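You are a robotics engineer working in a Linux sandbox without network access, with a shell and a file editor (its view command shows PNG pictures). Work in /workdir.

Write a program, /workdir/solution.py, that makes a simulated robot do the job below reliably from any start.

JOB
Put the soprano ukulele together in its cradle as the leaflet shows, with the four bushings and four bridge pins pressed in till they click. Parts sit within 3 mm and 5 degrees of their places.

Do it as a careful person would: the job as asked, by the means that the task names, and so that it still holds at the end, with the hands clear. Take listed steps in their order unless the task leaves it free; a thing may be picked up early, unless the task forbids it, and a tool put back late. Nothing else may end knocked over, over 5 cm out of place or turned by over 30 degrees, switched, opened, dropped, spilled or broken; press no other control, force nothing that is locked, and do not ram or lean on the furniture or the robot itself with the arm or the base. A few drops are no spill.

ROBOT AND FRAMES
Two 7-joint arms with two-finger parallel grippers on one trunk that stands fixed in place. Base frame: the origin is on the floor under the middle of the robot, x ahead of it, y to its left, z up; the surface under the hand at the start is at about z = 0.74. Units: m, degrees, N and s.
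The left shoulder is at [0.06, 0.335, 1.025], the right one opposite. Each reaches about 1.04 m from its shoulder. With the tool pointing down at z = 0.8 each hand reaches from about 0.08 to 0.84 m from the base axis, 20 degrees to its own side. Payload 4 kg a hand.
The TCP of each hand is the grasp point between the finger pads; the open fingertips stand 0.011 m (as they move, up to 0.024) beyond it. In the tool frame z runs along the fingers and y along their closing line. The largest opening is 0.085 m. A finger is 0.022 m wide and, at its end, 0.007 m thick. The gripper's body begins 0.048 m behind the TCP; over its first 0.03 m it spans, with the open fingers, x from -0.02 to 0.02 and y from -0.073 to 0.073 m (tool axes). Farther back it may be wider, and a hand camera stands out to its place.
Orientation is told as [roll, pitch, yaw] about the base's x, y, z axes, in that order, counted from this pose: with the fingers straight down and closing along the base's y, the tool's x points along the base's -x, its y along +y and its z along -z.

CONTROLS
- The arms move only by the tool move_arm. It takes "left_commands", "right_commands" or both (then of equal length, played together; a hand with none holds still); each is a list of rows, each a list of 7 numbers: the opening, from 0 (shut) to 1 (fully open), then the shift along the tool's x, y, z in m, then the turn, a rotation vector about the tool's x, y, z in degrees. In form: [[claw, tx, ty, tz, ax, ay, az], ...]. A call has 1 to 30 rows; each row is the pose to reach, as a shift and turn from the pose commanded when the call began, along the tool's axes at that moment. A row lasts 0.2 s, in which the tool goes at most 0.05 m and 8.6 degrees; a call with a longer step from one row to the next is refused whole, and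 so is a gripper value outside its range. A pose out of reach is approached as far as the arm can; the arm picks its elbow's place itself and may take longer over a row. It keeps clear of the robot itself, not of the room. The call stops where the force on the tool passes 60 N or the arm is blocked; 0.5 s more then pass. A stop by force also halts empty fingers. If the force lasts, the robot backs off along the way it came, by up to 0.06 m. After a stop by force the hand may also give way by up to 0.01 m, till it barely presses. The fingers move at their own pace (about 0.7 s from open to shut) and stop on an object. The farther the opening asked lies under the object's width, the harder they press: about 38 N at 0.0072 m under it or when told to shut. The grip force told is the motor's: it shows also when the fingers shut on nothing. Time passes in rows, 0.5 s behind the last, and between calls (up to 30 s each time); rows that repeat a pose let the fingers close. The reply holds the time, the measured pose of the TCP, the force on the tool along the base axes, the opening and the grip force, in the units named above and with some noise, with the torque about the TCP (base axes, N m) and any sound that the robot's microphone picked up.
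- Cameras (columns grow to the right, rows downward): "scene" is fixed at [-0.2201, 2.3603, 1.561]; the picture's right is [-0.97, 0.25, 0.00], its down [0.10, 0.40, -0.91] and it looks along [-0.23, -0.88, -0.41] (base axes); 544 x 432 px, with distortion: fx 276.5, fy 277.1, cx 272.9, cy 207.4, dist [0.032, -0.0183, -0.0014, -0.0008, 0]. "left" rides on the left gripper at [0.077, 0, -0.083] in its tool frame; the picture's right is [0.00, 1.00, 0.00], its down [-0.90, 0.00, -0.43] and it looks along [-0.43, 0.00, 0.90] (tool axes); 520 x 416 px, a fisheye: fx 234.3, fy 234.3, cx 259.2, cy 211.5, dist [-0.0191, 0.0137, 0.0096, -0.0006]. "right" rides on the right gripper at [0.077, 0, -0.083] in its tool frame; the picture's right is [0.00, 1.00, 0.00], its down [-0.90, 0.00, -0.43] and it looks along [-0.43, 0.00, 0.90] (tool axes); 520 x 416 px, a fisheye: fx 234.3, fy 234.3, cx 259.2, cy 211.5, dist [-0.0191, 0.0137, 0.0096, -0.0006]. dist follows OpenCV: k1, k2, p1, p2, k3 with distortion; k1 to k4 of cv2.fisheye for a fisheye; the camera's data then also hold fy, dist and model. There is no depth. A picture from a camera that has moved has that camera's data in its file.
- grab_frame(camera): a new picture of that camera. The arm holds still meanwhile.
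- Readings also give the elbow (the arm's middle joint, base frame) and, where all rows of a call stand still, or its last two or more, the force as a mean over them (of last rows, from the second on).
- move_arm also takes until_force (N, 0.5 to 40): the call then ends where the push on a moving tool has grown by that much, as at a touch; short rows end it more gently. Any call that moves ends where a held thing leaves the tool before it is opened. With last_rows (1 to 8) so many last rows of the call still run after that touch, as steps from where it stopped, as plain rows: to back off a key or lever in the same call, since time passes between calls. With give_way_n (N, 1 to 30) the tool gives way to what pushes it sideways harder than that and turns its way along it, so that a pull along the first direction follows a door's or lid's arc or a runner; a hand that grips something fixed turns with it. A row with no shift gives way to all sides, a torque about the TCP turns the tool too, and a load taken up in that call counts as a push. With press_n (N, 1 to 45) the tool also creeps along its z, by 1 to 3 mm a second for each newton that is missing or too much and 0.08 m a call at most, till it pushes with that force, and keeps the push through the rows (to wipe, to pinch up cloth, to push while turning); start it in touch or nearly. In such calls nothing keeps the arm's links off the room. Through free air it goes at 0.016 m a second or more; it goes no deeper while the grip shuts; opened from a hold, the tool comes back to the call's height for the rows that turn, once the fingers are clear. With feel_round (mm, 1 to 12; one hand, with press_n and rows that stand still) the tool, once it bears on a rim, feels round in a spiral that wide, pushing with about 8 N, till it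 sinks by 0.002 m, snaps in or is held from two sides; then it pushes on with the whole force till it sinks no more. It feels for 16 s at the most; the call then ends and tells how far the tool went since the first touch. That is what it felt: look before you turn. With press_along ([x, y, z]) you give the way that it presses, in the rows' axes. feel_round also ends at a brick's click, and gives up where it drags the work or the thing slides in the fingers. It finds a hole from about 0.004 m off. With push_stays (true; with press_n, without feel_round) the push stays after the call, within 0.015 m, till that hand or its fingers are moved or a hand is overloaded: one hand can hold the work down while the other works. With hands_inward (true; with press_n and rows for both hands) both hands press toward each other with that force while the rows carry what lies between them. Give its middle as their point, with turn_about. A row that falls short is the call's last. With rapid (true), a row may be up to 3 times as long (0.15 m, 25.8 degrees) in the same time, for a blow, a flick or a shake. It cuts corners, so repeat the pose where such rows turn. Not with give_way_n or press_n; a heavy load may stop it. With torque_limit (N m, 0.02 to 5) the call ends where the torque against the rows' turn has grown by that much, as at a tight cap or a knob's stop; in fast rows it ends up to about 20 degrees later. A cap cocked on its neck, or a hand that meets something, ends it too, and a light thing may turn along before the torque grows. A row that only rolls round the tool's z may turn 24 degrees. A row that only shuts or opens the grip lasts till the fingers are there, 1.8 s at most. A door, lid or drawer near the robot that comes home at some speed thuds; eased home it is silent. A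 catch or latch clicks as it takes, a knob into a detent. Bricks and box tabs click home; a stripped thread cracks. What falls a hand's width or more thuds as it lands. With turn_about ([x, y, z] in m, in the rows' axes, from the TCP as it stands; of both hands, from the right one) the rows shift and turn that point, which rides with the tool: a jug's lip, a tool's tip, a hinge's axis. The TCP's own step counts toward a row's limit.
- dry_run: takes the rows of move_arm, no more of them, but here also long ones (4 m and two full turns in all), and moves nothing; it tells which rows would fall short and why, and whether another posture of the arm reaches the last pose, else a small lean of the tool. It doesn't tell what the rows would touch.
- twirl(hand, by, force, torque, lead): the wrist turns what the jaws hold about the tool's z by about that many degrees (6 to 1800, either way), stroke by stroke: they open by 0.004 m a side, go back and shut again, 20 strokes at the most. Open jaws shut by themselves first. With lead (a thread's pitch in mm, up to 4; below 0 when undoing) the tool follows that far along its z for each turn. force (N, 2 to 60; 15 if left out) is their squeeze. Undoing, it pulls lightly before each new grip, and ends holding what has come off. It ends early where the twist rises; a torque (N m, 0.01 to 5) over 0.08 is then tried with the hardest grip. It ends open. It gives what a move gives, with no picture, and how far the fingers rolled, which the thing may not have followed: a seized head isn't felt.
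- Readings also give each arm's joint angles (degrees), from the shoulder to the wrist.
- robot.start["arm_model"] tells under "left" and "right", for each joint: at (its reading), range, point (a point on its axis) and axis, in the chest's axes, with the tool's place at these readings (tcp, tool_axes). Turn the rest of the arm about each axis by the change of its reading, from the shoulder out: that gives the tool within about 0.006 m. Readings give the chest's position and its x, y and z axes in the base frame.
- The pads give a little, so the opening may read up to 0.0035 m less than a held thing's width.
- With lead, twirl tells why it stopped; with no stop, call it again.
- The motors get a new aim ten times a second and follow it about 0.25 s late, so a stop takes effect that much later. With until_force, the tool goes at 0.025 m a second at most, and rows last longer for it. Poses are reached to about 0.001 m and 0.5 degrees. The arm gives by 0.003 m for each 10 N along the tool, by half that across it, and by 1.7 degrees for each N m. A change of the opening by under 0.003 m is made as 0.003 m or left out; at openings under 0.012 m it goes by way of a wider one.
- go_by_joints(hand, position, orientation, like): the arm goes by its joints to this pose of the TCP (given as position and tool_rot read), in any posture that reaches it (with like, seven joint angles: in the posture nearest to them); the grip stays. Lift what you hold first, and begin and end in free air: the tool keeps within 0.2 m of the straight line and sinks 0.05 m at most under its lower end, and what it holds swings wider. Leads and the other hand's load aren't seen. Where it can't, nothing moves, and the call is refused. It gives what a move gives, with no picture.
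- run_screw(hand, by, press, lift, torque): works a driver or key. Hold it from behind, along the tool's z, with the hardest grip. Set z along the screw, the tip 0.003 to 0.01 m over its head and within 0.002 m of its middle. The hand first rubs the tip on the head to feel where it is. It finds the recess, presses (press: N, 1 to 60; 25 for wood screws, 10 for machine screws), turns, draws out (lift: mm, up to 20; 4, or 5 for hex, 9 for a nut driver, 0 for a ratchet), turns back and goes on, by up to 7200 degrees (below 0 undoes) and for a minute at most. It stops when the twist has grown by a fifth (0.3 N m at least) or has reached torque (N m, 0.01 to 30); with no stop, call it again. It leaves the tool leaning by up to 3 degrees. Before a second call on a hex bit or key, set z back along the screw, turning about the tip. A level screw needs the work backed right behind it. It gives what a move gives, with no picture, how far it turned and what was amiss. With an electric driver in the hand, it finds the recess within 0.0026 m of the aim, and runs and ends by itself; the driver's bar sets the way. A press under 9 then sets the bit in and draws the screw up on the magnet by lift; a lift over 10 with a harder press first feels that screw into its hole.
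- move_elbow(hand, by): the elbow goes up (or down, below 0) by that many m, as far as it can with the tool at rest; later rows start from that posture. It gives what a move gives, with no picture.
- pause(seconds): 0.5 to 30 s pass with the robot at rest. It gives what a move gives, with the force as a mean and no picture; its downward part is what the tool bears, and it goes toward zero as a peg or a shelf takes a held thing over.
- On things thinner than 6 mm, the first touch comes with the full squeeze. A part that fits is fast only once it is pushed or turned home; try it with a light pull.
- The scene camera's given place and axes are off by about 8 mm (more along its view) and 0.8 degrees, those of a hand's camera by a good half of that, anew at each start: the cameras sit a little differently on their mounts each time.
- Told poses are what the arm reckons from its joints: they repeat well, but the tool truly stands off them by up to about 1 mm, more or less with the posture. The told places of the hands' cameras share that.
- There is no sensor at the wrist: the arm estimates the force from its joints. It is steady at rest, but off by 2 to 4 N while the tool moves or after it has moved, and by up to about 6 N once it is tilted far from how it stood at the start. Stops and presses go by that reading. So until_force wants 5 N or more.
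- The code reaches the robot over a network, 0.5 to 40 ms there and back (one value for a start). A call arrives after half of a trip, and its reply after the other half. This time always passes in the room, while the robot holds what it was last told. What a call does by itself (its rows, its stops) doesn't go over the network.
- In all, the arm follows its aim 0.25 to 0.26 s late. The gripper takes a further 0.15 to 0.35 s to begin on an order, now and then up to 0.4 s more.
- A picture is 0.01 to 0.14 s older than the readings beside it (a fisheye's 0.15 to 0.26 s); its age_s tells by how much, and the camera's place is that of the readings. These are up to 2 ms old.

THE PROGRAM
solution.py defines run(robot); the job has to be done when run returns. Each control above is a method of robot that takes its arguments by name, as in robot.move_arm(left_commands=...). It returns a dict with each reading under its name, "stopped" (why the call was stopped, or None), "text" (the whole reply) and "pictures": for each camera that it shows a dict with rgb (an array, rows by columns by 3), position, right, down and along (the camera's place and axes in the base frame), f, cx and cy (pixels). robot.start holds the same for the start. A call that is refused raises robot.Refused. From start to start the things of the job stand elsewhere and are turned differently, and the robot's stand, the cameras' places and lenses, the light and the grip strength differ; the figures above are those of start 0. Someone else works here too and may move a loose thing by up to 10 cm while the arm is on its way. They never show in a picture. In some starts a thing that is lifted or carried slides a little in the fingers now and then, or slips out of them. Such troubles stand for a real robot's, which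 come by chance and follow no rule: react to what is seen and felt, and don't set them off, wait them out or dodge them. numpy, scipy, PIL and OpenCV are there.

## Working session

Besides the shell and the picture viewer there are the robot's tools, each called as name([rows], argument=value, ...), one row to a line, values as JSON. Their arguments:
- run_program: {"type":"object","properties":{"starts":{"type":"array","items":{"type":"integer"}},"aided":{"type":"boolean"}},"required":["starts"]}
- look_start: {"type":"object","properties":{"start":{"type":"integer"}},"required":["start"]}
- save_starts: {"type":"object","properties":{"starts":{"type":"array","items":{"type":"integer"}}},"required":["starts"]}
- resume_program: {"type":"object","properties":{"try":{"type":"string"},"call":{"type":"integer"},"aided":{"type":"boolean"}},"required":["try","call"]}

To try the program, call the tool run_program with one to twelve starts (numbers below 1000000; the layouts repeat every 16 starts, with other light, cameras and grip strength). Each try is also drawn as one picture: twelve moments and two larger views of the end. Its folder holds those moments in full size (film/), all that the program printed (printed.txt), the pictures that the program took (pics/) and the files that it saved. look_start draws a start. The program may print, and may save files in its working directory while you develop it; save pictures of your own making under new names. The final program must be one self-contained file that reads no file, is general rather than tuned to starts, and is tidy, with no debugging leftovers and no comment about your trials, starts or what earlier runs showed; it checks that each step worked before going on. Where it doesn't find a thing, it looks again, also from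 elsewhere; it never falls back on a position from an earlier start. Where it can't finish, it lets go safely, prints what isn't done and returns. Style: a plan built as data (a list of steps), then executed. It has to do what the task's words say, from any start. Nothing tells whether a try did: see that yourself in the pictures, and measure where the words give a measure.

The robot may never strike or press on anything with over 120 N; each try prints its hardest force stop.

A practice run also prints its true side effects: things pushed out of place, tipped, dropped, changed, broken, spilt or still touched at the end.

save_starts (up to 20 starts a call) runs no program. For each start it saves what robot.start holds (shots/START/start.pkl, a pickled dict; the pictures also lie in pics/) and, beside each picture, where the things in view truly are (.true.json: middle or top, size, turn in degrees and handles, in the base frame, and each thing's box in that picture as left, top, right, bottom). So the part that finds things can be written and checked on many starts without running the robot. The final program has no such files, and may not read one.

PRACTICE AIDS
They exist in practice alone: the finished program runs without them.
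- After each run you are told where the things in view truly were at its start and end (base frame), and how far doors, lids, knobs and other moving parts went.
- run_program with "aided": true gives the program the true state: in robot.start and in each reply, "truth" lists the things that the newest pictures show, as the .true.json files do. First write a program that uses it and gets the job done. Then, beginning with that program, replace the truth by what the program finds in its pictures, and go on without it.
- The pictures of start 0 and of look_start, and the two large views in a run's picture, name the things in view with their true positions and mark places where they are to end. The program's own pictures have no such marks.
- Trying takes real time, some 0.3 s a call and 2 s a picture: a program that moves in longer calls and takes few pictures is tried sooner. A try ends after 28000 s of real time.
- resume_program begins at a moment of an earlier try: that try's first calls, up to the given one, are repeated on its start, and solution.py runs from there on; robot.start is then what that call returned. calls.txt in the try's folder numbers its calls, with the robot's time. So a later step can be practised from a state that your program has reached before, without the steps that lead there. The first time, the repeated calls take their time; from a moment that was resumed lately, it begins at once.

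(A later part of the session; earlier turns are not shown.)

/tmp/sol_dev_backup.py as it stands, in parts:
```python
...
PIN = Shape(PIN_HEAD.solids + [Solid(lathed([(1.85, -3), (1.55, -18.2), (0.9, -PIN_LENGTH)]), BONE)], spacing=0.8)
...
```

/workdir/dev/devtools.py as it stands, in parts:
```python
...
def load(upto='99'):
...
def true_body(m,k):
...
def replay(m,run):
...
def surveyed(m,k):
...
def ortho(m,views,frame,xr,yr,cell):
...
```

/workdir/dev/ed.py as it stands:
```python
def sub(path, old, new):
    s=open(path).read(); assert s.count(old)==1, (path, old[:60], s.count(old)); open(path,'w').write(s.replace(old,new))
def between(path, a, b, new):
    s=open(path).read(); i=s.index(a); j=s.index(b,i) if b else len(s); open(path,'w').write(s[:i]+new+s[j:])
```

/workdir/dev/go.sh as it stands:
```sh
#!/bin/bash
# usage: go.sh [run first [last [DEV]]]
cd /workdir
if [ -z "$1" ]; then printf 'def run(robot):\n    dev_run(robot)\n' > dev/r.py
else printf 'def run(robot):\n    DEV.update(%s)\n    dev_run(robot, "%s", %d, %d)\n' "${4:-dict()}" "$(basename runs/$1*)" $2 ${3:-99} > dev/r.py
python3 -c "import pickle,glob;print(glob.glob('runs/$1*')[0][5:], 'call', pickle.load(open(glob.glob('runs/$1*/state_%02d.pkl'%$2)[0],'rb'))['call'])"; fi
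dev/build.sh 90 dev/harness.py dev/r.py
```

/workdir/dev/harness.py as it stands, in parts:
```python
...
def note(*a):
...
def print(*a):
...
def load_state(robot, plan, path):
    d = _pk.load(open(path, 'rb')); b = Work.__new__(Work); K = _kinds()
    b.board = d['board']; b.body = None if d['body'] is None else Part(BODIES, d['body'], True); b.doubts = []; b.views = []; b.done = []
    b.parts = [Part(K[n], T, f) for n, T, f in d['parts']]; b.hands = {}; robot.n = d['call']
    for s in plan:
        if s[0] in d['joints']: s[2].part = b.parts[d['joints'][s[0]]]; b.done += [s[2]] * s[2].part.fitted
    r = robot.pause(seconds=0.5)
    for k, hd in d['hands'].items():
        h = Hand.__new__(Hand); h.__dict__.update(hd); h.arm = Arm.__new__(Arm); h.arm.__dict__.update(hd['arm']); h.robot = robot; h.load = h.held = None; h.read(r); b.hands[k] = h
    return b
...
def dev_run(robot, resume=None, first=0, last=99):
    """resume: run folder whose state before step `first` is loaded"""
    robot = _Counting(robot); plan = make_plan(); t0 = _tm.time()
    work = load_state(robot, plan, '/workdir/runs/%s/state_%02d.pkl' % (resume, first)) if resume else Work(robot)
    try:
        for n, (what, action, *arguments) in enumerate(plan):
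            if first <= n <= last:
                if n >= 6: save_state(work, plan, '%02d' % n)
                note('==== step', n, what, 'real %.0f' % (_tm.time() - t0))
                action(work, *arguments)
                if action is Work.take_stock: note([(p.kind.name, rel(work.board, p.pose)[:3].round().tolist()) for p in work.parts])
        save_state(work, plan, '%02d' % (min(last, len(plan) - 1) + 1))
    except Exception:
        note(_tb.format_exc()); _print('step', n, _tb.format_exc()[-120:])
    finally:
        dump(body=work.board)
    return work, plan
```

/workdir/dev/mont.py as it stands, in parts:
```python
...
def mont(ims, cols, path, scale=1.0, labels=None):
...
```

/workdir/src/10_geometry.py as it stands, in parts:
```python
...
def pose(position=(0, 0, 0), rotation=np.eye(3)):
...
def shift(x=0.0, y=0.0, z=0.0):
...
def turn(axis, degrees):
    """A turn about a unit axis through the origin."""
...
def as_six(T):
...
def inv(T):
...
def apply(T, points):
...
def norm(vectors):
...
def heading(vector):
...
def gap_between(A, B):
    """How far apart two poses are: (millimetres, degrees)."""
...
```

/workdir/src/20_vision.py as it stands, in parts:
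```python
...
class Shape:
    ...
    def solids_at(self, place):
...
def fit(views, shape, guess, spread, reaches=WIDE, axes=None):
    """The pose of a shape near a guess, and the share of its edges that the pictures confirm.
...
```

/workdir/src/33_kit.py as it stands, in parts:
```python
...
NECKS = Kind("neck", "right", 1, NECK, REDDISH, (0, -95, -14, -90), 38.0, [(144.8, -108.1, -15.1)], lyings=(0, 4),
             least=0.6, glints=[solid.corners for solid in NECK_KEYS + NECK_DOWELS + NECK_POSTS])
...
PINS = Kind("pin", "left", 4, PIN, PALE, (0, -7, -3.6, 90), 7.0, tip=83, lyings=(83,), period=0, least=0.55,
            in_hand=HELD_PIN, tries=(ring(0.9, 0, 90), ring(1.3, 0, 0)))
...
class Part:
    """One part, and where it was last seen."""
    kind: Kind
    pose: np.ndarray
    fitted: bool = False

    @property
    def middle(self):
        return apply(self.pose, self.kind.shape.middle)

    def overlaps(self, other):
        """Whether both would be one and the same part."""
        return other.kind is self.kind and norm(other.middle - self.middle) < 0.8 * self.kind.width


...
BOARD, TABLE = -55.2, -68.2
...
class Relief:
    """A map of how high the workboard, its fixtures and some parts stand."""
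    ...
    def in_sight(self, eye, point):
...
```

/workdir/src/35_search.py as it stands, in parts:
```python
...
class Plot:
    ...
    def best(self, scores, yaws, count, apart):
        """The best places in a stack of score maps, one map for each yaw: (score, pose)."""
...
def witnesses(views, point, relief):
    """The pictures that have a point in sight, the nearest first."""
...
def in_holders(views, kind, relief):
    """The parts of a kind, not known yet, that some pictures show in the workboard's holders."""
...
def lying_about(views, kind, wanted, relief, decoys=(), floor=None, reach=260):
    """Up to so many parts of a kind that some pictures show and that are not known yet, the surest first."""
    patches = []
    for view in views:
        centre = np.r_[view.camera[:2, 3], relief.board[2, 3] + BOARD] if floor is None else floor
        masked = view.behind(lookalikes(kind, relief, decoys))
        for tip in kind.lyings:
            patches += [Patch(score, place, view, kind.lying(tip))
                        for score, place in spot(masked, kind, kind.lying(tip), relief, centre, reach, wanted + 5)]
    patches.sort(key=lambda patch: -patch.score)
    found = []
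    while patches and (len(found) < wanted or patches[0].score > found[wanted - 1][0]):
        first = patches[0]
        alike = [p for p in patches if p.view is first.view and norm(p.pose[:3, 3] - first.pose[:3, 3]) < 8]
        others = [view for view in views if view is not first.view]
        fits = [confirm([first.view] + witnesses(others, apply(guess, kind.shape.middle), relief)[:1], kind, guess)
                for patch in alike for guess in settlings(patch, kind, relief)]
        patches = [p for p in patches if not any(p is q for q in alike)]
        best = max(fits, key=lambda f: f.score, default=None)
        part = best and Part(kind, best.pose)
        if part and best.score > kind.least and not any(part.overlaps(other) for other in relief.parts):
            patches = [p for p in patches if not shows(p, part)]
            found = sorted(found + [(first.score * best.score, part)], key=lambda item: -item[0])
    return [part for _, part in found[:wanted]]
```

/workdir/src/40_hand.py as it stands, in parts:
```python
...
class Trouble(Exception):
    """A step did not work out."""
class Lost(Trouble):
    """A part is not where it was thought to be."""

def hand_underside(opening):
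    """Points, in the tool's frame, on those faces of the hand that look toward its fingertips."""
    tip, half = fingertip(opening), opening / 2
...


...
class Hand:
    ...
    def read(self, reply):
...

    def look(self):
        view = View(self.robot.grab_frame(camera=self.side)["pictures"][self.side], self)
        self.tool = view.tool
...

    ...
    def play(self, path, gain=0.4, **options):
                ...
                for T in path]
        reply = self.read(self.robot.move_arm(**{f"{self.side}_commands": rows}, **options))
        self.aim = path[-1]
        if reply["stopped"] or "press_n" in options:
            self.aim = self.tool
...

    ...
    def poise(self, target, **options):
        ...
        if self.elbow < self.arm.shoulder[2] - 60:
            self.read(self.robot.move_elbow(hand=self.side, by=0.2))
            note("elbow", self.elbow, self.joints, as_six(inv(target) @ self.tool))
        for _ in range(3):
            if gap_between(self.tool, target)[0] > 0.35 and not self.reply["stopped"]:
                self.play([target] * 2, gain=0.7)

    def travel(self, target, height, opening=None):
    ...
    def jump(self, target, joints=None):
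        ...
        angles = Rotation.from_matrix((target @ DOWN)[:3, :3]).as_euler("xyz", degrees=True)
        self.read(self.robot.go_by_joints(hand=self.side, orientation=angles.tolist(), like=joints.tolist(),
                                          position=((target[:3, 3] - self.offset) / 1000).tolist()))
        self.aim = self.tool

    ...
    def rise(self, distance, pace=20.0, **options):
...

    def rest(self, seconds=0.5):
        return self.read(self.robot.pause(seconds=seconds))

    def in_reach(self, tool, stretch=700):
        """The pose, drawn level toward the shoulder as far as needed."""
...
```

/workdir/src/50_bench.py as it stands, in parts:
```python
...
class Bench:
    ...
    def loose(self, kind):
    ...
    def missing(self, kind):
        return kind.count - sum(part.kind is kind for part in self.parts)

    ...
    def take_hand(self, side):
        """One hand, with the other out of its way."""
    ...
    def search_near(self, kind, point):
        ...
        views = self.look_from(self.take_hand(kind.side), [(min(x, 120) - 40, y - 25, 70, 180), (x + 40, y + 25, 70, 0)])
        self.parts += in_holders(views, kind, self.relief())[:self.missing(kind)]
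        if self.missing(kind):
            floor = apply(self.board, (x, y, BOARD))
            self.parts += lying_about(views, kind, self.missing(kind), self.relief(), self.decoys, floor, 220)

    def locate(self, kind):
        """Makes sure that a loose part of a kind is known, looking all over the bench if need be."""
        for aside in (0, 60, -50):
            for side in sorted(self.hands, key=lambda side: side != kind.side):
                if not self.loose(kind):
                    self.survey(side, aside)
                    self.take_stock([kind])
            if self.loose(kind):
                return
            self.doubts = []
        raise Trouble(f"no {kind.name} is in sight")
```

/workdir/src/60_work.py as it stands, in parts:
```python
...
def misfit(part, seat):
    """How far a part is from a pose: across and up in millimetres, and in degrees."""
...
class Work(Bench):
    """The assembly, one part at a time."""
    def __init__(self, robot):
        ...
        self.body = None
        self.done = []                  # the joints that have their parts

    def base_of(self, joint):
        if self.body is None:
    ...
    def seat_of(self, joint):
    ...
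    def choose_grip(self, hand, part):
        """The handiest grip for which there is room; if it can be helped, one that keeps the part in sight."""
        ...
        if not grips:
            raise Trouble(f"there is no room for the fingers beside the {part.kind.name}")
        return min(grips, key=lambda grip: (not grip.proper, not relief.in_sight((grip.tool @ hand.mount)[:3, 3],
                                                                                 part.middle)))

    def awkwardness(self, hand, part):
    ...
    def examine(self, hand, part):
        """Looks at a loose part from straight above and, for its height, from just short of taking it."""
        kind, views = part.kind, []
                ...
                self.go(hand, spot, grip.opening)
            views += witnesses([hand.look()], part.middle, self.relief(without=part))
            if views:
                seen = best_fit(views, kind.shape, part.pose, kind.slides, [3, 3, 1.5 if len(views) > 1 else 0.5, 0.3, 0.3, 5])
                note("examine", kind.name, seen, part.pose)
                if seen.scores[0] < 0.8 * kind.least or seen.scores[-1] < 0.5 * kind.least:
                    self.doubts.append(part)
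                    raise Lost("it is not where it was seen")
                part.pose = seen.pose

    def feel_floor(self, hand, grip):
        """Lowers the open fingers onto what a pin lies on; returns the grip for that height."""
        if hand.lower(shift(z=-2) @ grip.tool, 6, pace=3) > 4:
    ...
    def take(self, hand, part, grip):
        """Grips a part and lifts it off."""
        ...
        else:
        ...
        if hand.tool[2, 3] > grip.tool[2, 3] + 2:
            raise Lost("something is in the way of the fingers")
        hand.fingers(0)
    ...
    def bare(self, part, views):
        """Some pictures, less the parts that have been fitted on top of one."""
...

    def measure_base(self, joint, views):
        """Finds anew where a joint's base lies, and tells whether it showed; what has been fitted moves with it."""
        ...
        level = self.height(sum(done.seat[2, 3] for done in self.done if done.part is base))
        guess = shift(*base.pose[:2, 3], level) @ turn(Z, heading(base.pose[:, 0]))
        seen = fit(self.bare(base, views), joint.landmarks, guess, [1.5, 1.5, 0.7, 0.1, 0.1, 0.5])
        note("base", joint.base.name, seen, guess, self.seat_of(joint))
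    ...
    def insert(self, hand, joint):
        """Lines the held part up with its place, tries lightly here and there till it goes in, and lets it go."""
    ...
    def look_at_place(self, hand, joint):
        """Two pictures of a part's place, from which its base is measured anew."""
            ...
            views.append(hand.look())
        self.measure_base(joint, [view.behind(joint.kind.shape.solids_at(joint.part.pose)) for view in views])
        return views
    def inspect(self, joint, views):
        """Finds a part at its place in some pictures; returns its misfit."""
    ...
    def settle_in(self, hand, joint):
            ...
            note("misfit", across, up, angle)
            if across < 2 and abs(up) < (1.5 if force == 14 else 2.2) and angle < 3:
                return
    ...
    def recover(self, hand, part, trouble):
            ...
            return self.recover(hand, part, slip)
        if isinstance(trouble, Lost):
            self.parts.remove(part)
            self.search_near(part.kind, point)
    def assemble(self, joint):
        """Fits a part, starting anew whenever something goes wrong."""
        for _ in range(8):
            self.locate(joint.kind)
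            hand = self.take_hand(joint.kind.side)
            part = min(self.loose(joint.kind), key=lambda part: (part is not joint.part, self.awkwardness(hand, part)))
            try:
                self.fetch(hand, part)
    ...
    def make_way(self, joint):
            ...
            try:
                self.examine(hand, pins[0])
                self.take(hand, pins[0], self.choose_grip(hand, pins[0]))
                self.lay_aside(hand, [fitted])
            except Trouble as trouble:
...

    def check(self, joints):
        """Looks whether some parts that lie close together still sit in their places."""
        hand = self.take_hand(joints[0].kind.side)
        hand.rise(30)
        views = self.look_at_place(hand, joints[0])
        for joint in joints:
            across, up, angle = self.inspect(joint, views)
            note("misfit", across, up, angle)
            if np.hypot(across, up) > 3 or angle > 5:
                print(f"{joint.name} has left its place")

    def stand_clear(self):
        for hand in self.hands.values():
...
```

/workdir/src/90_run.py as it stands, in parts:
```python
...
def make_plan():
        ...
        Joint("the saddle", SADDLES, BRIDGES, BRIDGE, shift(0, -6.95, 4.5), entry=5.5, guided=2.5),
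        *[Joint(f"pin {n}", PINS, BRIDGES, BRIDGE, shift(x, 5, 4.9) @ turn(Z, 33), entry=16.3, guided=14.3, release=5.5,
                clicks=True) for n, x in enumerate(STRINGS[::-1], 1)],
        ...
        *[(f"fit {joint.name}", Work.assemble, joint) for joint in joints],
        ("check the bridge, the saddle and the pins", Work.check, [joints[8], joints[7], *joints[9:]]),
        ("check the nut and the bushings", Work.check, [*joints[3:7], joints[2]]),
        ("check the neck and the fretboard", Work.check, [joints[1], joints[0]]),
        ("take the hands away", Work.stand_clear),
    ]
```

```bash
cd /workdir && cat > dev/t.py <<'E'
import sys; sys.path.insert(0,'dev')
from devtools import *
m=load()
for k in range(16):
    try: V,more,T=surveyed(m,k)
    except Exception as e: print(k,e); continue
    B=true_body(m,k)[:3,3]; out=[]
    for n,ts in T.items():
        if any(s in n for s in ('ukulele','fretboard','bone','bridge','bushing')): continue
        for t in ts[:1]:
            c=np.array(t['centre'])*1000-B
            if -400<c[0]<400 and 250<c[1]<900 and c[2]>-100: out.append('%s(%d,%d top %d r%d)'%(n.split()[-1],c[0],c[1],c[2]+t['size'][2]*500,np.hypot(*t['size'][:2])*500))
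    print(k,B[:2].round(),' '.join(out)[:260])
E
OMP_NUM_THREADS=1 python3 dev/t.py
```

```text
0 [583.  61.] plug(-168,552 top -26 r9) plug(-198,552 top -26 r9) plug(-98,552 top -26 r9) plug(-268,552 top -26 r9) plug(12,560 top -36 r7)
1 [633.  11.] plug(-238,552 top -26 r9) plug(-268,552 top -26 r9) plug(-168,552 top -26 r9) plug(-98,552 top -26 r9) plug(12,560 top -36 r7)
2 [633.  61.] plug(-238,552 top -26 r9) plug(-268,552 top -26 r9) plug(-168,552 top -26 r9) plug(-98,552 top -26 r9) plug(12,560 top -36 r7)
3 [583.  61.] plug(-168,552 top -26 r9) plug(-198,552 top -26 r9) plug(-98,552 top -26 r9) plug(-268,552 top -26 r9) plug(12,560 top -36 r7)
4 [583.  61.] plug(-168,552 top -26 r9) plug(-198,552 top -26 r9) plug(12,560 top -36 r7) plug(-58,552 top -26 r9)
5 [633. 161.] plug(-238,552 top -26 r9) plug(-268,552 top -26 r9) plug(-168,552 top -26 r9) plug(12,560 top -36 r7) plug(-58,552 top -26 r9)
6 [583.  11.] plug(-168,552 top -26 r9) plug(-198,552 top -26 r9) plug(-98,552 top -26 r9) plug(-268,552 top -26 r9) plug(12,560 top -36 r7)
7 [633. 111.] plug(-238,552 top -26 r9) plug(-268,552 top -26 r9) plug(-168,552 top -26 r9) plug(12,560 top -36 r7) plug(-58,552 top -26 r9)
8 [633. 111.] plug(-238,552 top -26 r9) plug(-268,552 top -26 r9) plug(-168,552 top -26 r9) plug(12,560 top -36 r7) plug(-58,552 top -26 r9)
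9 [583.  61.] plug(-168,552 top -26 r9) plug(-198,552 top -26 r9) plug(12,560 top -36 r7) plug(-58,552 top -26 r9)
10 [583.  61.] plug(-168,552 top -26 r9) plug(-198,552 top -26 r9) plug(-98,552 top -26 r9) plug(-268,552 top -26 r9) plug(12,560 top -36 r7)
11 [583.  61.] plug(-198,552 top -26 r9) plug(-168,552 top -26 r9) plug(-268,552 top -26 r9) plug(-98,552 top -26 r9) plug(12,560 top -36 r7)
12 [583. 161.] plug(-198,552 top -26 r9) plug(-168,552 top -26 r9) plug(12,560 top -36 r7) plug(-58,552 top -26 r9)
13 [633.  11.] plug(-238,552 top -26 r9) plug(-268,552 top -26 r9) plug(-168,552 top -26 r9) plug(12,560 top -36 r7) plug(-58,552 top -26 r9)
14 [633. 111.] plug(-238,552 top -26 r9) plug(-268,552 top -26 r9) plug(-168,552 top -26 r9) plug(-98,552 top -26 r9) plug(12,560 top -36 r7)
15 [633. 111.] plug(-238,552 top -26 r9) plug(-268,552 top -26 r9) plug(-168,552 top -26 r9) plug(12,560 top -36 r7) plug(-58,552 top -26 r9)
```

```bash
cd /workdir && python3 - <<'E'
import sys; sys.path.insert(0,'dev')
from devtools import *
m=load(); V,more=replay(m,'034'); B=more['body']
ims=[]
for n in (12,13,14):
    v=V[n]; ims.append(ortho(m,[v],B@m.shift(z=-65),(-150,-70),(250,340),0.18)[::-1])
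    print([(np.round(np.array(t['centre'])*1000-B[:3,3]),t['yaw'],t['tilt']) for t in v.entry['truth'] if 'pin' in t['name']])
print([(tag,m.as_six(m.inv(B)@T)) for tag,name,T,G in V[12].entry['fits']])
mont(ims,3,'v/a.png',labels=[12,13,14])
E
grep "^ *56 " runs/032_start4/notes.txt | cut -c300-600
```

```text
[(array([-107.,  292.,  -67.]), 153.0, 83), (array([-115.,  263.,  -67.]), -135.0, 83), (array([ 20., 113.,   2.]), 142.0, 0), (array([  7., 113.,   2.]), -130.0, 0)]
[(array([-107.,  292.,  -67.]), 153.0, 83), (array([-115.,  263.,  -67.]), -158.0, 90), (array([ 20., 113.,   2.]), 142.0, 0), (array([  7., 113.,   2.]), -130.0, 0)]
[(array([-107.,  292.,  -67.]), 153.0, 83), (array([-115.,  263.,  -67.]), -158.0, 90), (array([ 20., 113.,   2.]), 142.0, 0), (array([  7., 113.,   2.]), -130.0, 0)]
[('examine', array([-107.75,  284.74,  -62.91,   82.95,   -2.8 ,   -3.16]))]
```

View /workdir/v/a.png

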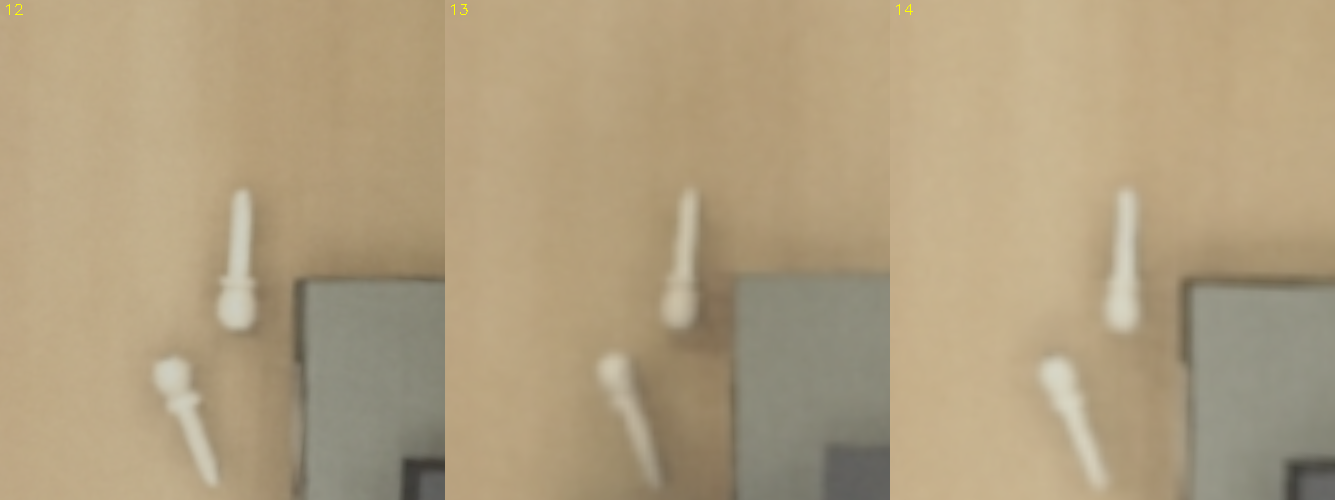

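```bash
cd /workdir && cat > dev/t.py <<'E'
import sys; sys.path.insert(0,'dev')
from devtools import *
m=load(); V,more=replay(m,'034'); B=more['body']
K={k.name:k for k in m.KINDS}
d=pickle.load(open('runs/034_start4/state_18.pkl','rb')); parts=[m.Part(K[n],T,f) for n,T,f in d['parts']]
for p in parts:
    if p.kind is m.PINS: print(p.fitted,m.as_six(m.inv(B)@p.pose), m.apply(m.inv(B),p.middle))
d=pickle.load(open('runs/034_start4/state_19.pkl','rb'))
for n,T,f in d['parts']:
    if n=='pin': print(19,f,m.as_six(m.inv(B)@T))
rel=m.Relief(B,[p for p in parts if p.fitted])
oc=m.confirm
def cf(views,kind,guess):
    r=oc(views,kind,guess); print('   confirm',m.apply(m.inv(B)@guess,kind.shape.middle).round(),'%.0f'%m.heading(guess[:3,2]),'->',m.apply(m.inv(B)@r.pose,kind.shape.middle).round(),'%.2f'%r.score,r.scores); return r
m.confirm=cf
f=m.lying_about(V[13:15],m.PINS,2,rel,(),m.apply(B,(-111,294,m.BOARD)),220)
print([m.apply(m.inv(B),p.middle) for p in f])
E
OMP_NUM_THREADS=1 python3 dev/t.py
```

```text
True [ 19.75 113.72  11.34  -0.     0.01  33.  ] [ 19.75 113.72   2.59]
False [-108.22  285.48  -62.83   82.95   -2.63   -2.98] [-107.67  294.14  -63.9 ]
True [  6.75 113.72  11.35  -0.     0.01  33.  ] [  6.75 113.72   2.6 ]
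False [ 144.91 -265.27  -51.95   62.63  -66.39  -75.03] [ 153.58 -265.77  -53.02]
19 True [ 18.87 113.76  11.16   0.     0.02  33.11]
19 True [  5.87 113.74  11.16   0.     0.02  33.11]
19 False [ -67.91  -33.61  -51.36   29.74 -101.2  -114.41]
19 True [ -7.13 113.71  11.16   0.     0.02  33.11]
   confirm [-108.  293.  -66.] -90 -> [-107.  294.  -67.] 0.86 [0.8  0.92]
   confirm [-108.  293.  -66.] 90 -> [-107.  293.  -67.] 0.48 [0.48 0.47]
   confirm [-27. 206. -44.] 176 -> [-22. 205. -46.] 0.57 [0.59 0.55]
   confirm [-27. 206. -44.] -4 -> [-26. 206. -45.] 0.45 [0.46 0.44]
   confirm [-117.  264.  -66.] 109 -> [-116.  264.  -66.] 0.81 [0.83 0.79]
   confirm [-117.  264.  -66.] -71 -> [-117.  264.  -67.] 0.57 [0.56 0.58]
   confirm [-73. 257. -44.] -151 -> [-71. 260. -44.] 0.17 [0.28 0.06]
   confirm [-73. 257. -44.] 29 -> [-75. 252. -45.] 0.11 [0.1  0.12]
   confirm [-97.  99. -53.] -90 -> [-97.  99. -53.] 0.83 [0.83]
   confirm [-97.  99. -53.] 90 -> [-97.  98. -52.] 0.49 [0.49]
[array([-107.4 ,  293.55,  -67.21]), array([-116.27,  263.69,  -65.8 ])]
```

```bash
cd /workdir && cat dev/t_search.py; for s in 4 5 6 7 8 9 10 11; do grep -h "\[('" runs/032_start$s/notes.txt | grep -o "('pin[^)]*)" | tr -d '\n' | sed "s/'pin', //g"; echo; done
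```

```text
import sys,time; sys.path.insert(0,'dev')
from devtools import *
m=load(); names={'neck':'ukulele neck','fretboard':'fretboard','nut':'bone nut','bushing':'tuner bushing','bridge':'bridge','saddle':'bone saddle','pin':'bridge pin'}
nohold=sys.argv[2].split(',') if len(sys.argv)>2 else []
for k in map(int,sys.argv[1].split(',')):
    V,more,things=surveyed(m,k); B=more['body']; S=[v for v in V if v.entry.get('survey')]; parts=[]; out=[]; t=time.time()
    for kind in m.KINDS:
        if kind.name not in nohold: parts+=m.in_holders(S,kind,m.Relief(B,list(parts)))
    for kind in m.KINDS:
        n=kind.count-sum(p.kind is kind for p in parts)
        if n>0 and (not nohold or kind.name in nohold or kind.name=='neck'): parts+=m.lying_about(S,kind,n,m.Relief(B,list(parts)))
        F=[p for p in parts if p.kind is kind]; o=[]
        if nohold and kind.name not in nohold: continue
        for p in F:
            c=p.middle; d=min(m.norm(np.array(u['centre'])*1000-c) for u in things[names[kind.name]])
            o.append('%.2f'%p.score+('' if d<3 else '(%.0f)'%d if d<20 else '(!'+','.join('%.0f'%x for x in (c-B[:3,3]))+')'))
        out.append(kind.name[:3]+' '+' '.join(o)+('' if len(F)==kind.count else ' MISSING'))
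    print(k,'%.0fs'%(time.time()-t),' | '.join(out),flush=True)
([-55.0, 331.0, -65.0])([-108.0, 285.0, -63.0])([33.0, 312.0, -65.0])([145.0, -265.0, -52.0])
([91.0, 185.0, -51.0])([-138.0, 229.0, -63.0])([-108.0, 268.0, -62.0])([-136.0, 300.0, -62.0])
([-114.0, 197.0, -63.0])([21.0, 197.0, -51.0])([-134.0, 218.0, -63.0])([19.0, 300.0, -63.0])
([-133.0, 165.0, -62.0])([67.0, 278.0, -50.0])([-11.0, 296.0, -63.0])([-20.0, 328.0, -64.0])
([-105.0, 294.0, -62.0])([-80.0, 320.0, -63.0])([-24.0, -93.0, -49.0])([63.0, 294.0, -64.0])
([84.0, 219.0, -48.0])([-117.0, 329.0, -64.0])([-125.0, 267.0, -62.0])([-44.0, 311.0, -63.0])
([-1.0, 272.0, -51.0])([-10.0, 343.0, -64.0])([60.0, 295.0, -64.0])([-133.0, 172.0, -64.0])
([73.0, 298.0, -65.0])([-24.0, 328.0, -65.0])([-116.0, 236.0, -64.0])([-115.0, 214.0, -64.0])
```

```bash
cd /workdir && cat > dev/e.py <<'E'
import sys; sys.path.insert(0,'dev')
from ed import *
K='src/33_kit.py'
sub(K,'''    fitted: bool = False

    @property
    def middle''','''    fitted: bool = False
    sureness: float = 1.0

    @property
    def middle''')
S='src/35_search.py'
sub(S,'while patches and (len(found) < wanted or patches[0].score > found[wanted - 1][0]):','while patches and (len(found) < wanted or patches[0].score > found[wanted - 1].sureness):')
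sub(S,'part = best and Part(kind, best.pose)','part = best and Part(kind, best.pose, sureness=first.score * best.score)')
sub(S,'''            found = sorted(found + [(first.score * best.score, part)], key=lambda item: -item[0])
    return [part for _, part in found[:wanted]]''','''            found = sorted(found + [part], key=lambda item: -item.sureness)
    return found[:wanted]''')
E
python3 dev/e.py; cat > dev/t.py <<'E'
import sys,time; sys.path.insert(0,'dev')
from devtools import *
m=load(); K={k.name:k for k in m.KINDS}
for s in (4,6,8,9,10,11):
    run='032_start%d'%s; V,more=replay(m,run); B=more['body']
    d=pickle.load(open('runs/%s/state_16.pkl'%run,'rb')); parts=[m.Part(K[n],T,f) for n,T,f in d['parts'] if f]; rel=m.Relief(B,parts); out=[]; t=time.time(); c=0
    for v in V:
        for tag,name,T,G in v.entry.get('fits',[]):
            if tag=='examine' and name=='pin':
                p=m.apply(G,m.PIN.middle); tr=[np.array(u['centre'])*1000 for u in v.entry['truth'] if 'pin' in u['name']]; c+=1
                if c>12: break
                f=m.lying_about([v],m.PINS,3,rel,(),p-3*m.Z,50)
                near=[x for x in tr if m.norm(x-p)<50 and x[2]<800]
                out.append('#%d[%d] '%(v.entry['n'],len(near))+' '.join('%.2f%s'%(q.sureness,'' if min([m.norm(x-q.middle) for x in tr]+[99])<4 else '!') for q in f))
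    print(s,'%.1fs'%((time.time()-t)/c),' | '.join(out))
E
OMP_NUM_THREADS=1 python3 dev/t.py
```

```text
4 0.3s #70[1] 0.53 | #76[1] 0.63 | #82[2] 0.63 0.56 | #85[0] 0.18! | #88[2] 0.70 0.58 | #91[2] 0.64 0.53 | #92[2] 0.64 0.56 | #99[3]  | #103[3]  | #106[1] 0.56
6 0.2s #75[1] 0.71 | #81[2] 0.69 0.59 | #93[1] 0.59 | #94[1] 0.67 | #100[1] 0.55 | #101[1] 0.59 | #118[1] 0.62 | #121[1] 0.69
8 0.2s #16[1]  | #71[1] 0.61 | #74[1] 0.76 | #77[1] 0.70 | #83[1] 0.58 | #90[2]  | #93[1] 0.63 | #94[1] 0.70 | #98[3] 0.52 | #99[3] 0.32! | #102[3] 0.50 | #105[3] 0.50
9 0.2s #70[1] 0.65 | #80[1] 0.22! | #83[1] 0.55 | #87[2] 0.35 | #90[1] 0.59 | #94[1] 0.61 | #98[1] 0.64 | #102[1] 0.54
10 0.1s #99[1] 0.59 | #105[1] 0.55 | #114[1] 0.67 | #115[1] 0.67 | #121[1] 0.66 | #122[1] 0.61
11 0.1s #83[1] 0.70 | #89[1] 0.70 | #90[1] 0.32 | #93[2] 0.62 0.49 | #94[1] 0.63 0.45 | #97[1] 0.61 0.22! | #106[1] 0.45 | #107[1] 0.64 | #113[1] 0.64 | #114[1] 0.72 0.24! | #117[1] 0.67 | #131[4] 
```

```bash
cd /workdir && cat > dev/e.py <<'E'
import sys; sys.path.insert(0,'dev')
from ed import *
H='src/40_hand.py'
sub(H,'''    def look(self):''','''    def order(self, control, **arguments):
        try:
            return self.read(control(**arguments))
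        except self.robot.Refused as refusal:
            raise Trouble(f"the robot refused a move ({refusal})") from None

    def look(self):''')
sub(H,'reply = self.read(self.robot.move_arm(**{f"{self.side}_commands": rows}, **options))','reply = self.order(self.robot.move_arm, **{f"{self.side}_commands": rows}, **options)')
sub(H,'self.read(self.robot.move_elbow(hand=self.side, by=0.2))','self.order(self.robot.move_elbow, hand=self.side, by=0.1)')
sub(H,'''        self.read(self.robot.go_by_joints(hand=self.side, orientation=angles.tolist(), like=joints.tolist(),
                                          position=((target[:3, 3] - self.offset) / 1000).tolist()))''','''        self.order(self.robot.go_by_joints, hand=self.side, orientation=angles.tolist(), like=joints.tolist(),
                   position=((target[:3, 3] - self.offset) / 1000).tolist())''')
sub(H,'''    def rest(self, seconds=0.5):
        return self.read(self.robot.pause(seconds=seconds))

''','')
sub(H,'if reply["stopped"] or "press_n" in options:','if reply["stopped"]:')

B='src/50_bench.py'
sub(B,'return kind.count - sum(part.kind is kind for part in self.parts)','return max(kind.count - sum(part.kind is kind for part in self.parts), 0)')
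sub(B,'''        self.parts += in_holders(views, kind, self.relief())[:self.missing(kind)]
        if self.missing(kind):
            floor = apply(self.board, (x, y, BOARD))
            self.parts += lying_about(views, kind, self.missing(kind), self.relief(), self.decoys, floor, 220)
''','''        floor = apply(self.board, (x, y, BOARD))
        self.parts += (in_holders(views, kind, self.relief())
                       or lying_about(views, kind, 1, self.relief(), self.decoys, floor, 220))

    def notice_pins(self, view, point):
        """Finds anew, in a picture from close by, the pins that lie round a point."""
        near = [pin for pin in self.loose(PINS) if norm(pin.middle - point) < 50]
        relief = Relief(self.board, [part for part in self.parts if part not in near])
        for found in lying_about([view], PINS, 3, relief, floor=point - 3 * Z, reach=50):
            known = min(near, key=lambda pin: norm(pin.middle - found.middle), default=None)
            if known and norm(known.middle - found.middle) < 10:
                near.remove(known)
                known.pose, known.sureness = found.pose, found.sureness
            elif found.sureness > 0.4:
                self.parts.append(found)
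''')

W='src/60_work.py'
sub(W,'''        self.done = []                  # the joints that have their parts
''','''        self.done = []                  # the joints that have their parts
        self.blocked = []               # poses of the tool that the fingers could not get down to
''')
sub(W,'''            raise Trouble(f"there is no room for the fingers beside the {part.kind.name}")
        return min(grips, key=lambda grip: (not grip.proper, not relief.in_sight((grip.tool @ hand.mount)[:3, 3],
                                                                                 part.middle)))
''','''            raise Lost("there is no room for the fingers beside it")
        return min(grips, key=lambda grip: (
            sum(np.less(gap_between(grip.tool, tool), (6, 25)).all() for tool in self.blocked), not grip.proper,
            not relief.in_sight((grip.tool @ hand.mount)[:3, 3], part.middle)))
''')
sub(W,'''            views += witnesses([hand.look()], part.middle, self.relief(without=part))
            if views:
''','''            views += witnesses([hand.look()], part.middle, self.relief(without=part))
            if views:
                if kind is PINS:
                    self.notice_pins(views[0], part.middle)
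''')
sub(W,'''                    self.doubts.append(part)
                    raise Lost("it is not where it was seen")''','''                    raise Lost("it is not where it was seen")''')
sub(W,'''            raise Lost("something is in the way of the fingers")''','''            self.blocked.append(grip.tool)
            raise Lost("something is in the way of the fingers")''')
sub(W,'''        for _ in range(3):
            self.examine(hand, part)
            grip = self.choose_grip(hand, part)
''','''        for _ in range(3):
            grip = self.examine(hand, part)
''')
sub(W,'''                self.examine(hand, pins[0])
                self.take(hand, pins[0], self.choose_grip(hand, pins[0]))
''','''                self.take(hand, pins[0], self.examine(hand, pins[0]))
''')
sub(W,'''                part.pose = seen.pose

    def feel_floor''','''                part.pose = seen.pose
        return self.choose_grip(hand, part)

    def feel_floor''')
sub(W,'"""Looks at a loose part from straight above and, for its height, from just short of taking it."""','"""Looks at a loose part from straight above and from just short of taking it; returns the grip for it."""')
sub(W,'raise Lost("there is no room for the fingers beside it")','raise Doubtful("there is no room for the fingers beside it")')
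sub(W,'raise Lost("it is not where it was seen")','raise Doubtful("it is not where it was seen")')
sub(H,'''def hand_underside''','''class Doubtful(Lost):
    """What was taken for a part may be none."""


def hand_underside''')
sub(W,'''        if isinstance(trouble, Lost):
            self.parts.remove(part)''','''        if isinstance(trouble, Doubtful):
            self.doubts.append(part)
            point = part.middle
        if isinstance(trouble, Lost):
            self.parts.remove(part)''')
sub(W,'''key=lambda part: (part is not joint.part, self.awkwardness(hand, part)))''','''
                       key=lambda part: (part is not joint.part, part.sureness < 0.25, self.awkwardness(hand, part)))''')
sub(W,'self.loose(joint.kind), \n','self.loose(joint.kind),\n')
sub(W,'''        for _ in range(8):
            self.locate''','''        for _ in range(10):
            self.locate''')
sub(W,'def measure_base(self, joint, views):','def measure_base(self, joint, views, covered=False):')
sub(W,'''        guess = shift(*base.pose[:2, 3], level) @ turn(Z, heading(base.pose[:, 0]))
        seen = fit(self.bare(base, views), joint.landmarks, guess, [1.5, 1.5, 0.7, 0.1, 0.1, 0.5])''','''        guess = shift(*base.pose[:2, 3], base.pose[2, 3] if covered else level) @ turn(Z, heading(base.pose[:, 0]))
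        seen = fit(self.bare(base, views), joint.landmarks, guess, [1.5, 1.5, 0.1 if covered else 0.7, 0.1, 0.1, 0.5])''')
sub(W,'solids_at(joint.part.pose)) for view in views])','solids_at(joint.part.pose)) for view in views], True)')
sub(W,'(1.5 if force == 14 else 2.2)','(1.5 if force == 14 else 2.7)')
between(W,'    def check(self, joints):','    def stand_clear','''    def check(self, joints):
        """Looks whether some parts that lie close together still sit in their places."""
        hand = self.take_hand(joints[0].kind.side)
        hand.rise(30)
        views = self.look_at_place(hand, joints[0])
        for joint in joints:
            across, up, angle = misfit(joint.part, self.seat_of(joint)) if joint.kind is NECKS else self.inspect(joint, views)
            note("misfit", across, up, angle)
            if np.hypot(across, up) > 3 or angle > 5:
                print(f"{joint.name} has left its place")

''')
R='src/90_run.py'
sub(R,'@ turn(Z, 33), entry=16.3, guided=14.3, release=5.5,','@ turn(Z, 5), entry=16.3, guided=14.3, release=9,')
between(R,'        ("check the bridge, the saddle','        ("take the hands away"','''        ("check the bushings, the nut and the fretboard", Work.check, joints[6:0:-1]),
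        ("check the bridge, the saddle, the pins and the neck", Work.check, joints[7:] + joints[:1]),
''')
sub('dev/harness.py',"b.doubts = []; b.views = []; b.done = []","b.doubts = []; b.views = []; b.done = []; b.blocked = []")
sub('dev/harness.py',"(p.kind.name, rel(work.board, p.pose)[:3].round().tolist()) for p in work.parts","(p.kind.name, rel(work.board, p.pose)[:3].round().tolist(), round(p.sureness, 2)) for p in work.parts if p.sureness < 1")
E
python3 dev/e.py && grep -n "rest(" src/*.py; dev/go.sh 032_start4 16 99
```

```text
032_start4 call 336
1772 solution.py
```

resume_program(try="032_start4", call=336, aided=true)

```text
start 4: the program ran to its end; ended at 979 s after 347 calls; force stops 0; side effects: none; picture: runs/035_start4/film.png
truly, at the start (base frame, m): ukulele neck middle [0.728, -0.176, 0.779], turned -90.0 degrees; fretboard middle [0.735, 0.12, 0.765], turned -90.0 degrees; bone nut middle [0.725, -0.365, 0.766], turned -90.0 degrees; bridge middle [0.72, 0.3, 0.765], turned -90.0 degrees; bone saddle middle [0.56, 0.26, 0.766], turned -90.0 degrees; bridge pin middle [0.475, 0.353, 0.743], turned 153.0 degrees; bridge pin middle [0.467, 0.324, 0.743], turned -135.0 degrees; bridge pin middle [0.524, 0.397, 0.743], turned -168.0 degrees; tuner bushing middle [0.53, -0.33, 0.764], turned -90.0 degrees; tuner bushing middle [0.56, -0.375, 0.764], turned -90.0 degrees; tuner bushing middle [0.59, -0.33, 0.764], turned -90.0 degrees; tuner bushing middle [0.62, -0.375, 0.764], turned -90.0 degrees; soprano ukulele body middle [0.583, 0.105, 0.784], turned -90.0 degrees; ukulele workboard middle [0.635, -0.03, 0.767], turned -90.0 degrees
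truly, at the end (base frame, m): ukulele neck middle [0.584, -0.139, 0.794], turned -90.0 degrees; fretboard middle [0.584, -0.077, 0.81], turned -90.0 degrees; bone nut middle [0.585, -0.186, 0.81], turned -90.0 degrees; bridge middle [0.583, 0.169, 0.812], turned -90.0 degrees; bone saddle middle [0.583, 0.163, 0.816], turned -90.0 degrees; bridge pin middle [0.577, 0.174, 0.812], turned 122.0 degrees; bridge pin middle [0.564, 0.174, 0.812], turned -162.0 degrees; bridge pin middle [0.603, 0.174, 0.812], turned 51.0 degrees; bridge pin middle [0.59, 0.174, 0.812], turned -157.0 degrees; tuner bushing middle [0.6, -0.219, 0.808], turned -90.0 degrees; tuner bushing middle [0.568, -0.219, 0.808], turned -90.0 degrees; tuner bushing middle [0.6, -0.254, 0.808], turned -65.0 degrees; tuner bushing middle [0.568, -0.254, 0.808], turned -90.0 degrees; blue plug middle [0.415, 0.613, 0.747], turned 31.0 degrees; yellow plug middle [0.385, 0.613, 0.747], turned 168.0 degrees; blue plug middle [0.455, 0.613, 0.747], turned 170.0 degrees
The pin: there is no room for the fingers beside it.
The pin: it is not where it was seen.
The pin: it slipped out of the fingers.
The pin: it is not where it was seen.
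```

```bash
cd /workdir && grep -v "hold pin\|heard" runs/035_start4/notes.txt | cut -c1-150; grep "rot \[ *-*[0-9.]* *8[0-9]" runs/035_start4/trace.txt | awk 'NR%5==1' | head -12 | sed 's/open.*| pos/pos/; s/gap.*F/F/' | cut -c1-170
```

```text
 337  448.9 ==== step 16 fit pin 1 real 0
 340  454.0 examine pin [ 0.01 -0.05 -0.02  0.    0.04  0.  ] [0.92] #0
 344  460.4 floor -0.10 [-1.5  0.7  7.7]
 346  463.0 grip 6.80 -0.61
 359  478.6 base bridge [-0.35 -0.15 -2.32  0.01  0.01  0.28] [0.77 0.83 0.95] #3
 362  481.8 poised [-0.29 -0.18  0.01 -0.1  -0.38  0.15] 1056.00
 363  483.9 lowered 0 0 0 10.82 [-1.4  3.7  3.7] [10.75 -0.01 -1.25 -0.09  0.34  0.16]
 372  495.0 base bridge [ 0.17  0.34  0.25  0.03  0.03 -0.19] [0.83 0.68] #5
 375  499.9 touch 12.11 0.00 [0.1 0.1 2.2]
 376  506.4 pushed 26 -0.79 0.00 [-0.2 -1.4 23.6] 35.30 True
 378  508.4 ==== step 17 fit pin 2 real 49
 382  519.0 examine pin [-0.01 -0.09 -0.04 -0.01 -0.06 -0.01] [0.92] #6
 386  525.3 floor 0.48 [-2.   0.5  8.3]
 388  527.7 grip 7.20 -0.81
 402  548.7 base bridge [-0.65  0.31 -2.02  0.02 -0.   -0.12] [0.76 0.78 0.46] #9
 403  550.2 poised [ 0.13  0.32 -0.01  0.09 -0.22 -0.31] 1059.80
 404  552.3 lowered 0 0 0 10.93 [-1.9  3.3  2.9] [10.88 -0.19 -1.08  0.1   0.24 -0.05]
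 413  563.0 base bridge [ 0.17  0.09  0.18  0.02  0.02 -0.03] [0.81 0.68] #11
 416  567.3 touch 11.98 0.00 [-0.3  0.6  1.1]
 417  574.0 pushed 26 0.18 0.00 [-2.1  0.9  2.7] 33.70 True
 419  576.0 ==== step 18 fit pin 3 real 104
 422  582.7 examine pin [-0.01 -0.02 -0.    0.01 -0.04  0.  ] [0.87] #12
 422  582.7 PRINT The pin: there is no room for the fingers beside it.
 422  582.7 TROUBLE [ -53.23  290.29   -7.19   -5.57 -179.82   -0.07]
 435  614.0 examine pin [-0. -0.  0. -0. -0. -0.] [0.] #15
 435  614.0 PRINT The pin: it is not where it was seen.
 435  614.0 TROUBLE [   1.62 -192.48   36.33 -130.84 -123.35    0.1 ]
 447  639.5 examine pin [ 0.01 -0.09 -0.01  0.    0.03 -0.  ] [0.9] #18
 451  646.3 floor 0.44 [-1.2  0.4  6. ]
 453  648.6 grip 25.20 -1.30
 463  663.7 examine pin [ 0.   -0.12 -0.04 -0.01  0.03  0.  ] [0.95] #19
 467  670.2 floor 1.16 [-0.6  0.2  1.6]
 469  672.6 grip 6.80 -0.50
 471  680.7 PRINT The pin: it slipped out of the fingers.
 471  680.7 TROUBLE [ -44.38  200.78   80.23 -132.55  121.47   -0.1 ]
 482  699.7 examine pin [-0.01  0.01  0.    0.   -0.04  0.  ] [0.96] #22
 486  706.2 floor -0.60 [-1.5  1.   5.1]
 488  708.6 grip 24.80 -1.10
 498  723.7 examine pin [-0.01 -0.09 -0.03 -0.01 -0.05 -0.01] [0.94] #23
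 502  730.5 floor 0.79 [-0.2  0.5  1.3]
 504  732.9 grip 7.20 0.11
 517  748.4 base bridge [ 0.51 -0.19 -2.26  0.02  0.01 -0.01] [0.78 0.74 0.54] #26
 522  752.8 base bridge [ 0.08  0.1  -2.12  0.02  0.01 -0.08] [0.78 0.73 0.7 ] #27
 525  755.4 base bridge [-0.02 -0.03 -2.22  0.03  0.01  0.06] [0.76 0.73 0.77] #28
 529  759.8 poised [ 0.46 -0.13  0.32  0.05  0.09 -0.1 ] 1152.00
 530  761.3 lowered 0 0 0 16.25 [-2.6  2.4  0. ] [15.3  -1.51 -5.29  0.08  0.14  0.12]
 535  765.9 poised [-0.12 -0.42 -0.1  -0.09  0.14 -0.36] 1151.90
 536  767.5 lowered 0.00 0.90 0 16.35 [-1.6  2.6 -0.2] [15.33 -1.61 -5.5  -0.06  0.27 -0.2 ]
 541  772.1 poised [ 0.8   0.08 -0.33 -0.06  0.28 -0.17] 1151.00
 542  773.8 lowered -0.00 -0.90 0 16.05 [-0.7  3.1 -0.1] [15.28 -1.08 -4.78 -0.06  0.28 -0.17]
 546  777.5 poised [-0.09 -0.26 -0.04 -0.07 -0.22 -0.09] 1153.10
 547  779.1 lowered -0.78 0.45 0 16.15 [-1.2  3.1 -0.7] [15.3  -1.3  -5.01  0.04  0.28 -0.17]
 549  781.0 poised [-0.19 -0.09  0.24  0.03 -0.31 -0.07] 1152.00
 550  782.6 lowered 0.78 -0.45 0 16.05 [-1.4  2.6  0.2] [15.15 -1.37 -5.12  0.05 -0.1  -0.02]
 555  787.2 poised [ 0.04  0.41 -0.13  0.05 -0.19  0.  ] 1152.00
 556  788.7 lowered -0.78 -0.45 0 16.25 [-0.9  2.2  0.2] [15.38 -1.04 -5.15  0.05 -0.1  -0.02]
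 561  793.3 poised [-0.3  -0.52 -0.33 -0.05 -0.1  -0.02] 1151.00
 562  794.9 lowered 0.78 0.45 0 16.45 [-1.5  1.5  0.5] [15.49 -0.99 -5.47  0.05 -0.1  -0.02]
 570  801.6 base bridge [-0.1  -0.26 -2.06  0.02  0.01 -0.01] [0.72 0.73 0.62] #31
 571  803.0 poised [ 0.03  0.19 -0.1   0.16  0.15  0.21] 1065.00
 572  805.1 lowered 0 0 0 10.53 [-2.2  3.1  3.1] [10.52 -0.23 -0.42  0.06  0.37  0.25]
 581  815.9 base bridge [ 0.59 -0.25  0.06  0.01  0.01 -0.2 ] [0.78 0.51] #33
 584  821.3 touch 6.24 0.00 [-0.3  0.  -0.5]
 585  826.9 pushed 26 0.24 0.00 [-0.9  0.4  2.2] 34.30 True
 587  828.9 ==== step 19 fit pin 4 real 310
 590  832.8 examine pin [ 0.37 -0.03  0.27  0.   -0.14 -0.02] [0.01] #34
 590  832.8 PRINT The pin: it is not where it was seen.
 590  832.8 TROUBLE [ -78.9   282.14    5.22 -128.76  125.4     0.38]
 602  854.1 examine pin [-0.01  0.06  0.01  0.01 -0.03 -0.01] [0.91] #37
 606  860.5 floor -1.26 [0.1 0.4 3.2]
 608  863.0 grip 24.80 -1.00
 618  878.4 examine pin [ 0.01 -0.06 -0.02  0.01 -0.02 -0.  ] [0.97] #38
 622  884.9 floor 0.17 [-1.1  1.1  1.8]
 624  887.3 grip 7.20 0.12
 634  901.1 base bridge [-0.51  0.07 -2.08  0.01 -0.   -0.28] [0.79 0.71 0.78] #41
 638  905.3 poised [-0.5  -0.12  0.76  0.07 -0.24 -0.02] 1036.00
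 639  907.3 lowered 0 0 0 11.12 [-2.   4.5  3.5] [11.14 -0.38 -0.3  -0.43  0.28  0.09]
 648  918.8 base bridge [-0.22  0.    0.12  0.02  0.01  0.38] [0.7  0.63] #43
 651  923.6 touch 12.20 0.00 [0.  0.  1.2]
 652  930.6 pushed 26 0.30 0.00 [-0.9  0.6  3.5] 31.90 True
 654  932.7 ==== step 20 check the bushings, the nut and the fretboard real 389
 664  947.6 base neck [-0.04 -0.13  0.02  0.01  0.01 -0.03] [0.77 0.97] #45
 664  947.6 inspect bushing [-0.07  0.17  0.97 -0.    0.    0.  ] [0.82 0.83] #45
 664  947.6 misfit 0.18 0.97 0.00
 664  947.6 inspect bushing [-0.43  0.04  2.24 -0.    0.    0.  ] [0.54 0.92] #45
 664  947.6 misfit 0.43 2.24 0.00
 664  947.6 inspect bushing [-0.04  0.11  1.36 -0.    0.    0.  ] [0.7  0.61] #45
 664  947.6 misfit 0.12 1.36 0.00
 664  947.6 inspect bushing [-0.18  0.17  1.28 -0.    0.    0.  ] [0.72 0.7 ] #45
 664  947.6 misfit 0.25 1.28 0.00
 664  947.6 inspect nut [ 0.22  0.23  0.54 -0.35  0.09 -0.05] [0.97 1.  ] #45
 664  947.6 misfit 0.29 0.54 0.36
 664  947.6 inspect fretboard [ 0.42 -0.47  0.46 -0.01 -0.34  0.01] [0.65 0.6 ] #45
 664  947.6 misfit 0.63 0.44 0.34
 664  947.6 ==== step 21 check the bridge, the saddle, the pins and the neck real 398
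 674  964.8 base body [ 0.04  0.    0.02 -0.04 -0.02  0.  ] [0.81 0.95] #47
 674  964.8 inspect bridge [ 0.58  0.32  0.74  0.21 -0.53 -0.18] [0.69 0.7 ] #47
 674  964.8 misfit 0.70 0.74 0.59
 674  964.8 inspect saddle [-0.28  0.41  0.73 -0.39  0.4  -0.06] [1. 1.] #47
 674  964.8 misfit 0.49 0.73 0.56
 674  964.8 inspect pin [-0.37 -0.24  0.72  0.    0.    0.  ] [0.42 0.53] #47
 674  964.8 misfit 0.44 0.72 0.00
 674  964.8 inspect pin [ 0.18 -0.27  1.39  0.    0.    0.  ] [0.5  0.61] #47
 674  964.8 misfit 0.32 1.39 0.00
 674  964.8 inspect pin [ 0.65 -0.28  1.72  0.    0.    0.  ] [0.48 0.71] #47
 674  964.8 misfit 0.71 1.72 0.00
 674  964.8 inspect pin [-0.47 -0.36  0.03  0.    0.    0.  ] [0.59 0.53] #47
 674  964.8 misfit 0.59 0.03 0.00
 674  964.8 misfit 0.86 0.75 0.31
 674  964.8 ==== step 22 take the hands away real 408
 350  471.5 move_ l rows 15 pos [564.5 259.8 865.3] rot [ 0.8 83.2 95.9] F [ 0.3  2.8 -1.4] elb 1088 j [-53  82 -51  84 -27  64 128]
 357  477.6 move_ l rows 2 pos [600.7 193.5 854.5] rot [ 13.3  86.2 108. ] F [-0.8  3.2 -1.3] elb 1055 j [-45  87 -52  80 -31  60 129]
 363  483.9 move_ l rows 8 pos [599.8 193.3 839.7] rot [-15.3  85.4  79.9] F [-1.4  3.7  3.7] elb 1046 j [-45  88 -52  80 -30  59 132]
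 397  544.7 move_ l rows 4 pos [587.6 192.4 861.8] rot [  8.2  84.  103.3] F [-0.8  2.8 -1.5] elb 1078 j [-46  83 -52  84 -32  57 130]
 403  550.2 move_ l rows 4 pos [586.2 193.3 847.6] rot [-8.1 85.  87. ] F [-0.3  2.3 -0.7] elb 1060 j [-46  86 -52  84 -31  58 132]
 510  743.0 move_ l rows 5 pos [597.4 265.6 865.1] rot [-1.4 83.1 93.8] F [-1.8  3.4 -1. ] elb 1098 j [-48  80 -45  76 -33  70 130]
 516  748.4 move_ l rows 2 pos [574.  193.8 854.6] rot [-8.7 85.7 86.2] F [-1.5  2.  -1.3] elb 1081 j [-46  83 -47  86 -37  60 137]
 571  803.0 move_ l rows 4 pos [574.  194.3 847.3] rot [-16.5  86.5  78.6] F [-1.8  1.9  0. ] elb 1065 j [-46  85 -48  85 -35  59 137]
 630  898.4 move_ l rows 5 pos [586.1 265.  865. ] rot [-1.9 83.1 93. ] F [-3.1  2.3  0.2] elb 1097 j [-49  81 -47  79 -31  68 130]
 637  904.4 move_ l rows 2 pos [561.2 194.9 844.7] rot [168.9  88.6 -96.5] F [-1.6  3.7 -2.2] elb 1037 j [-47  89 -49  85 -35  62 139]
```

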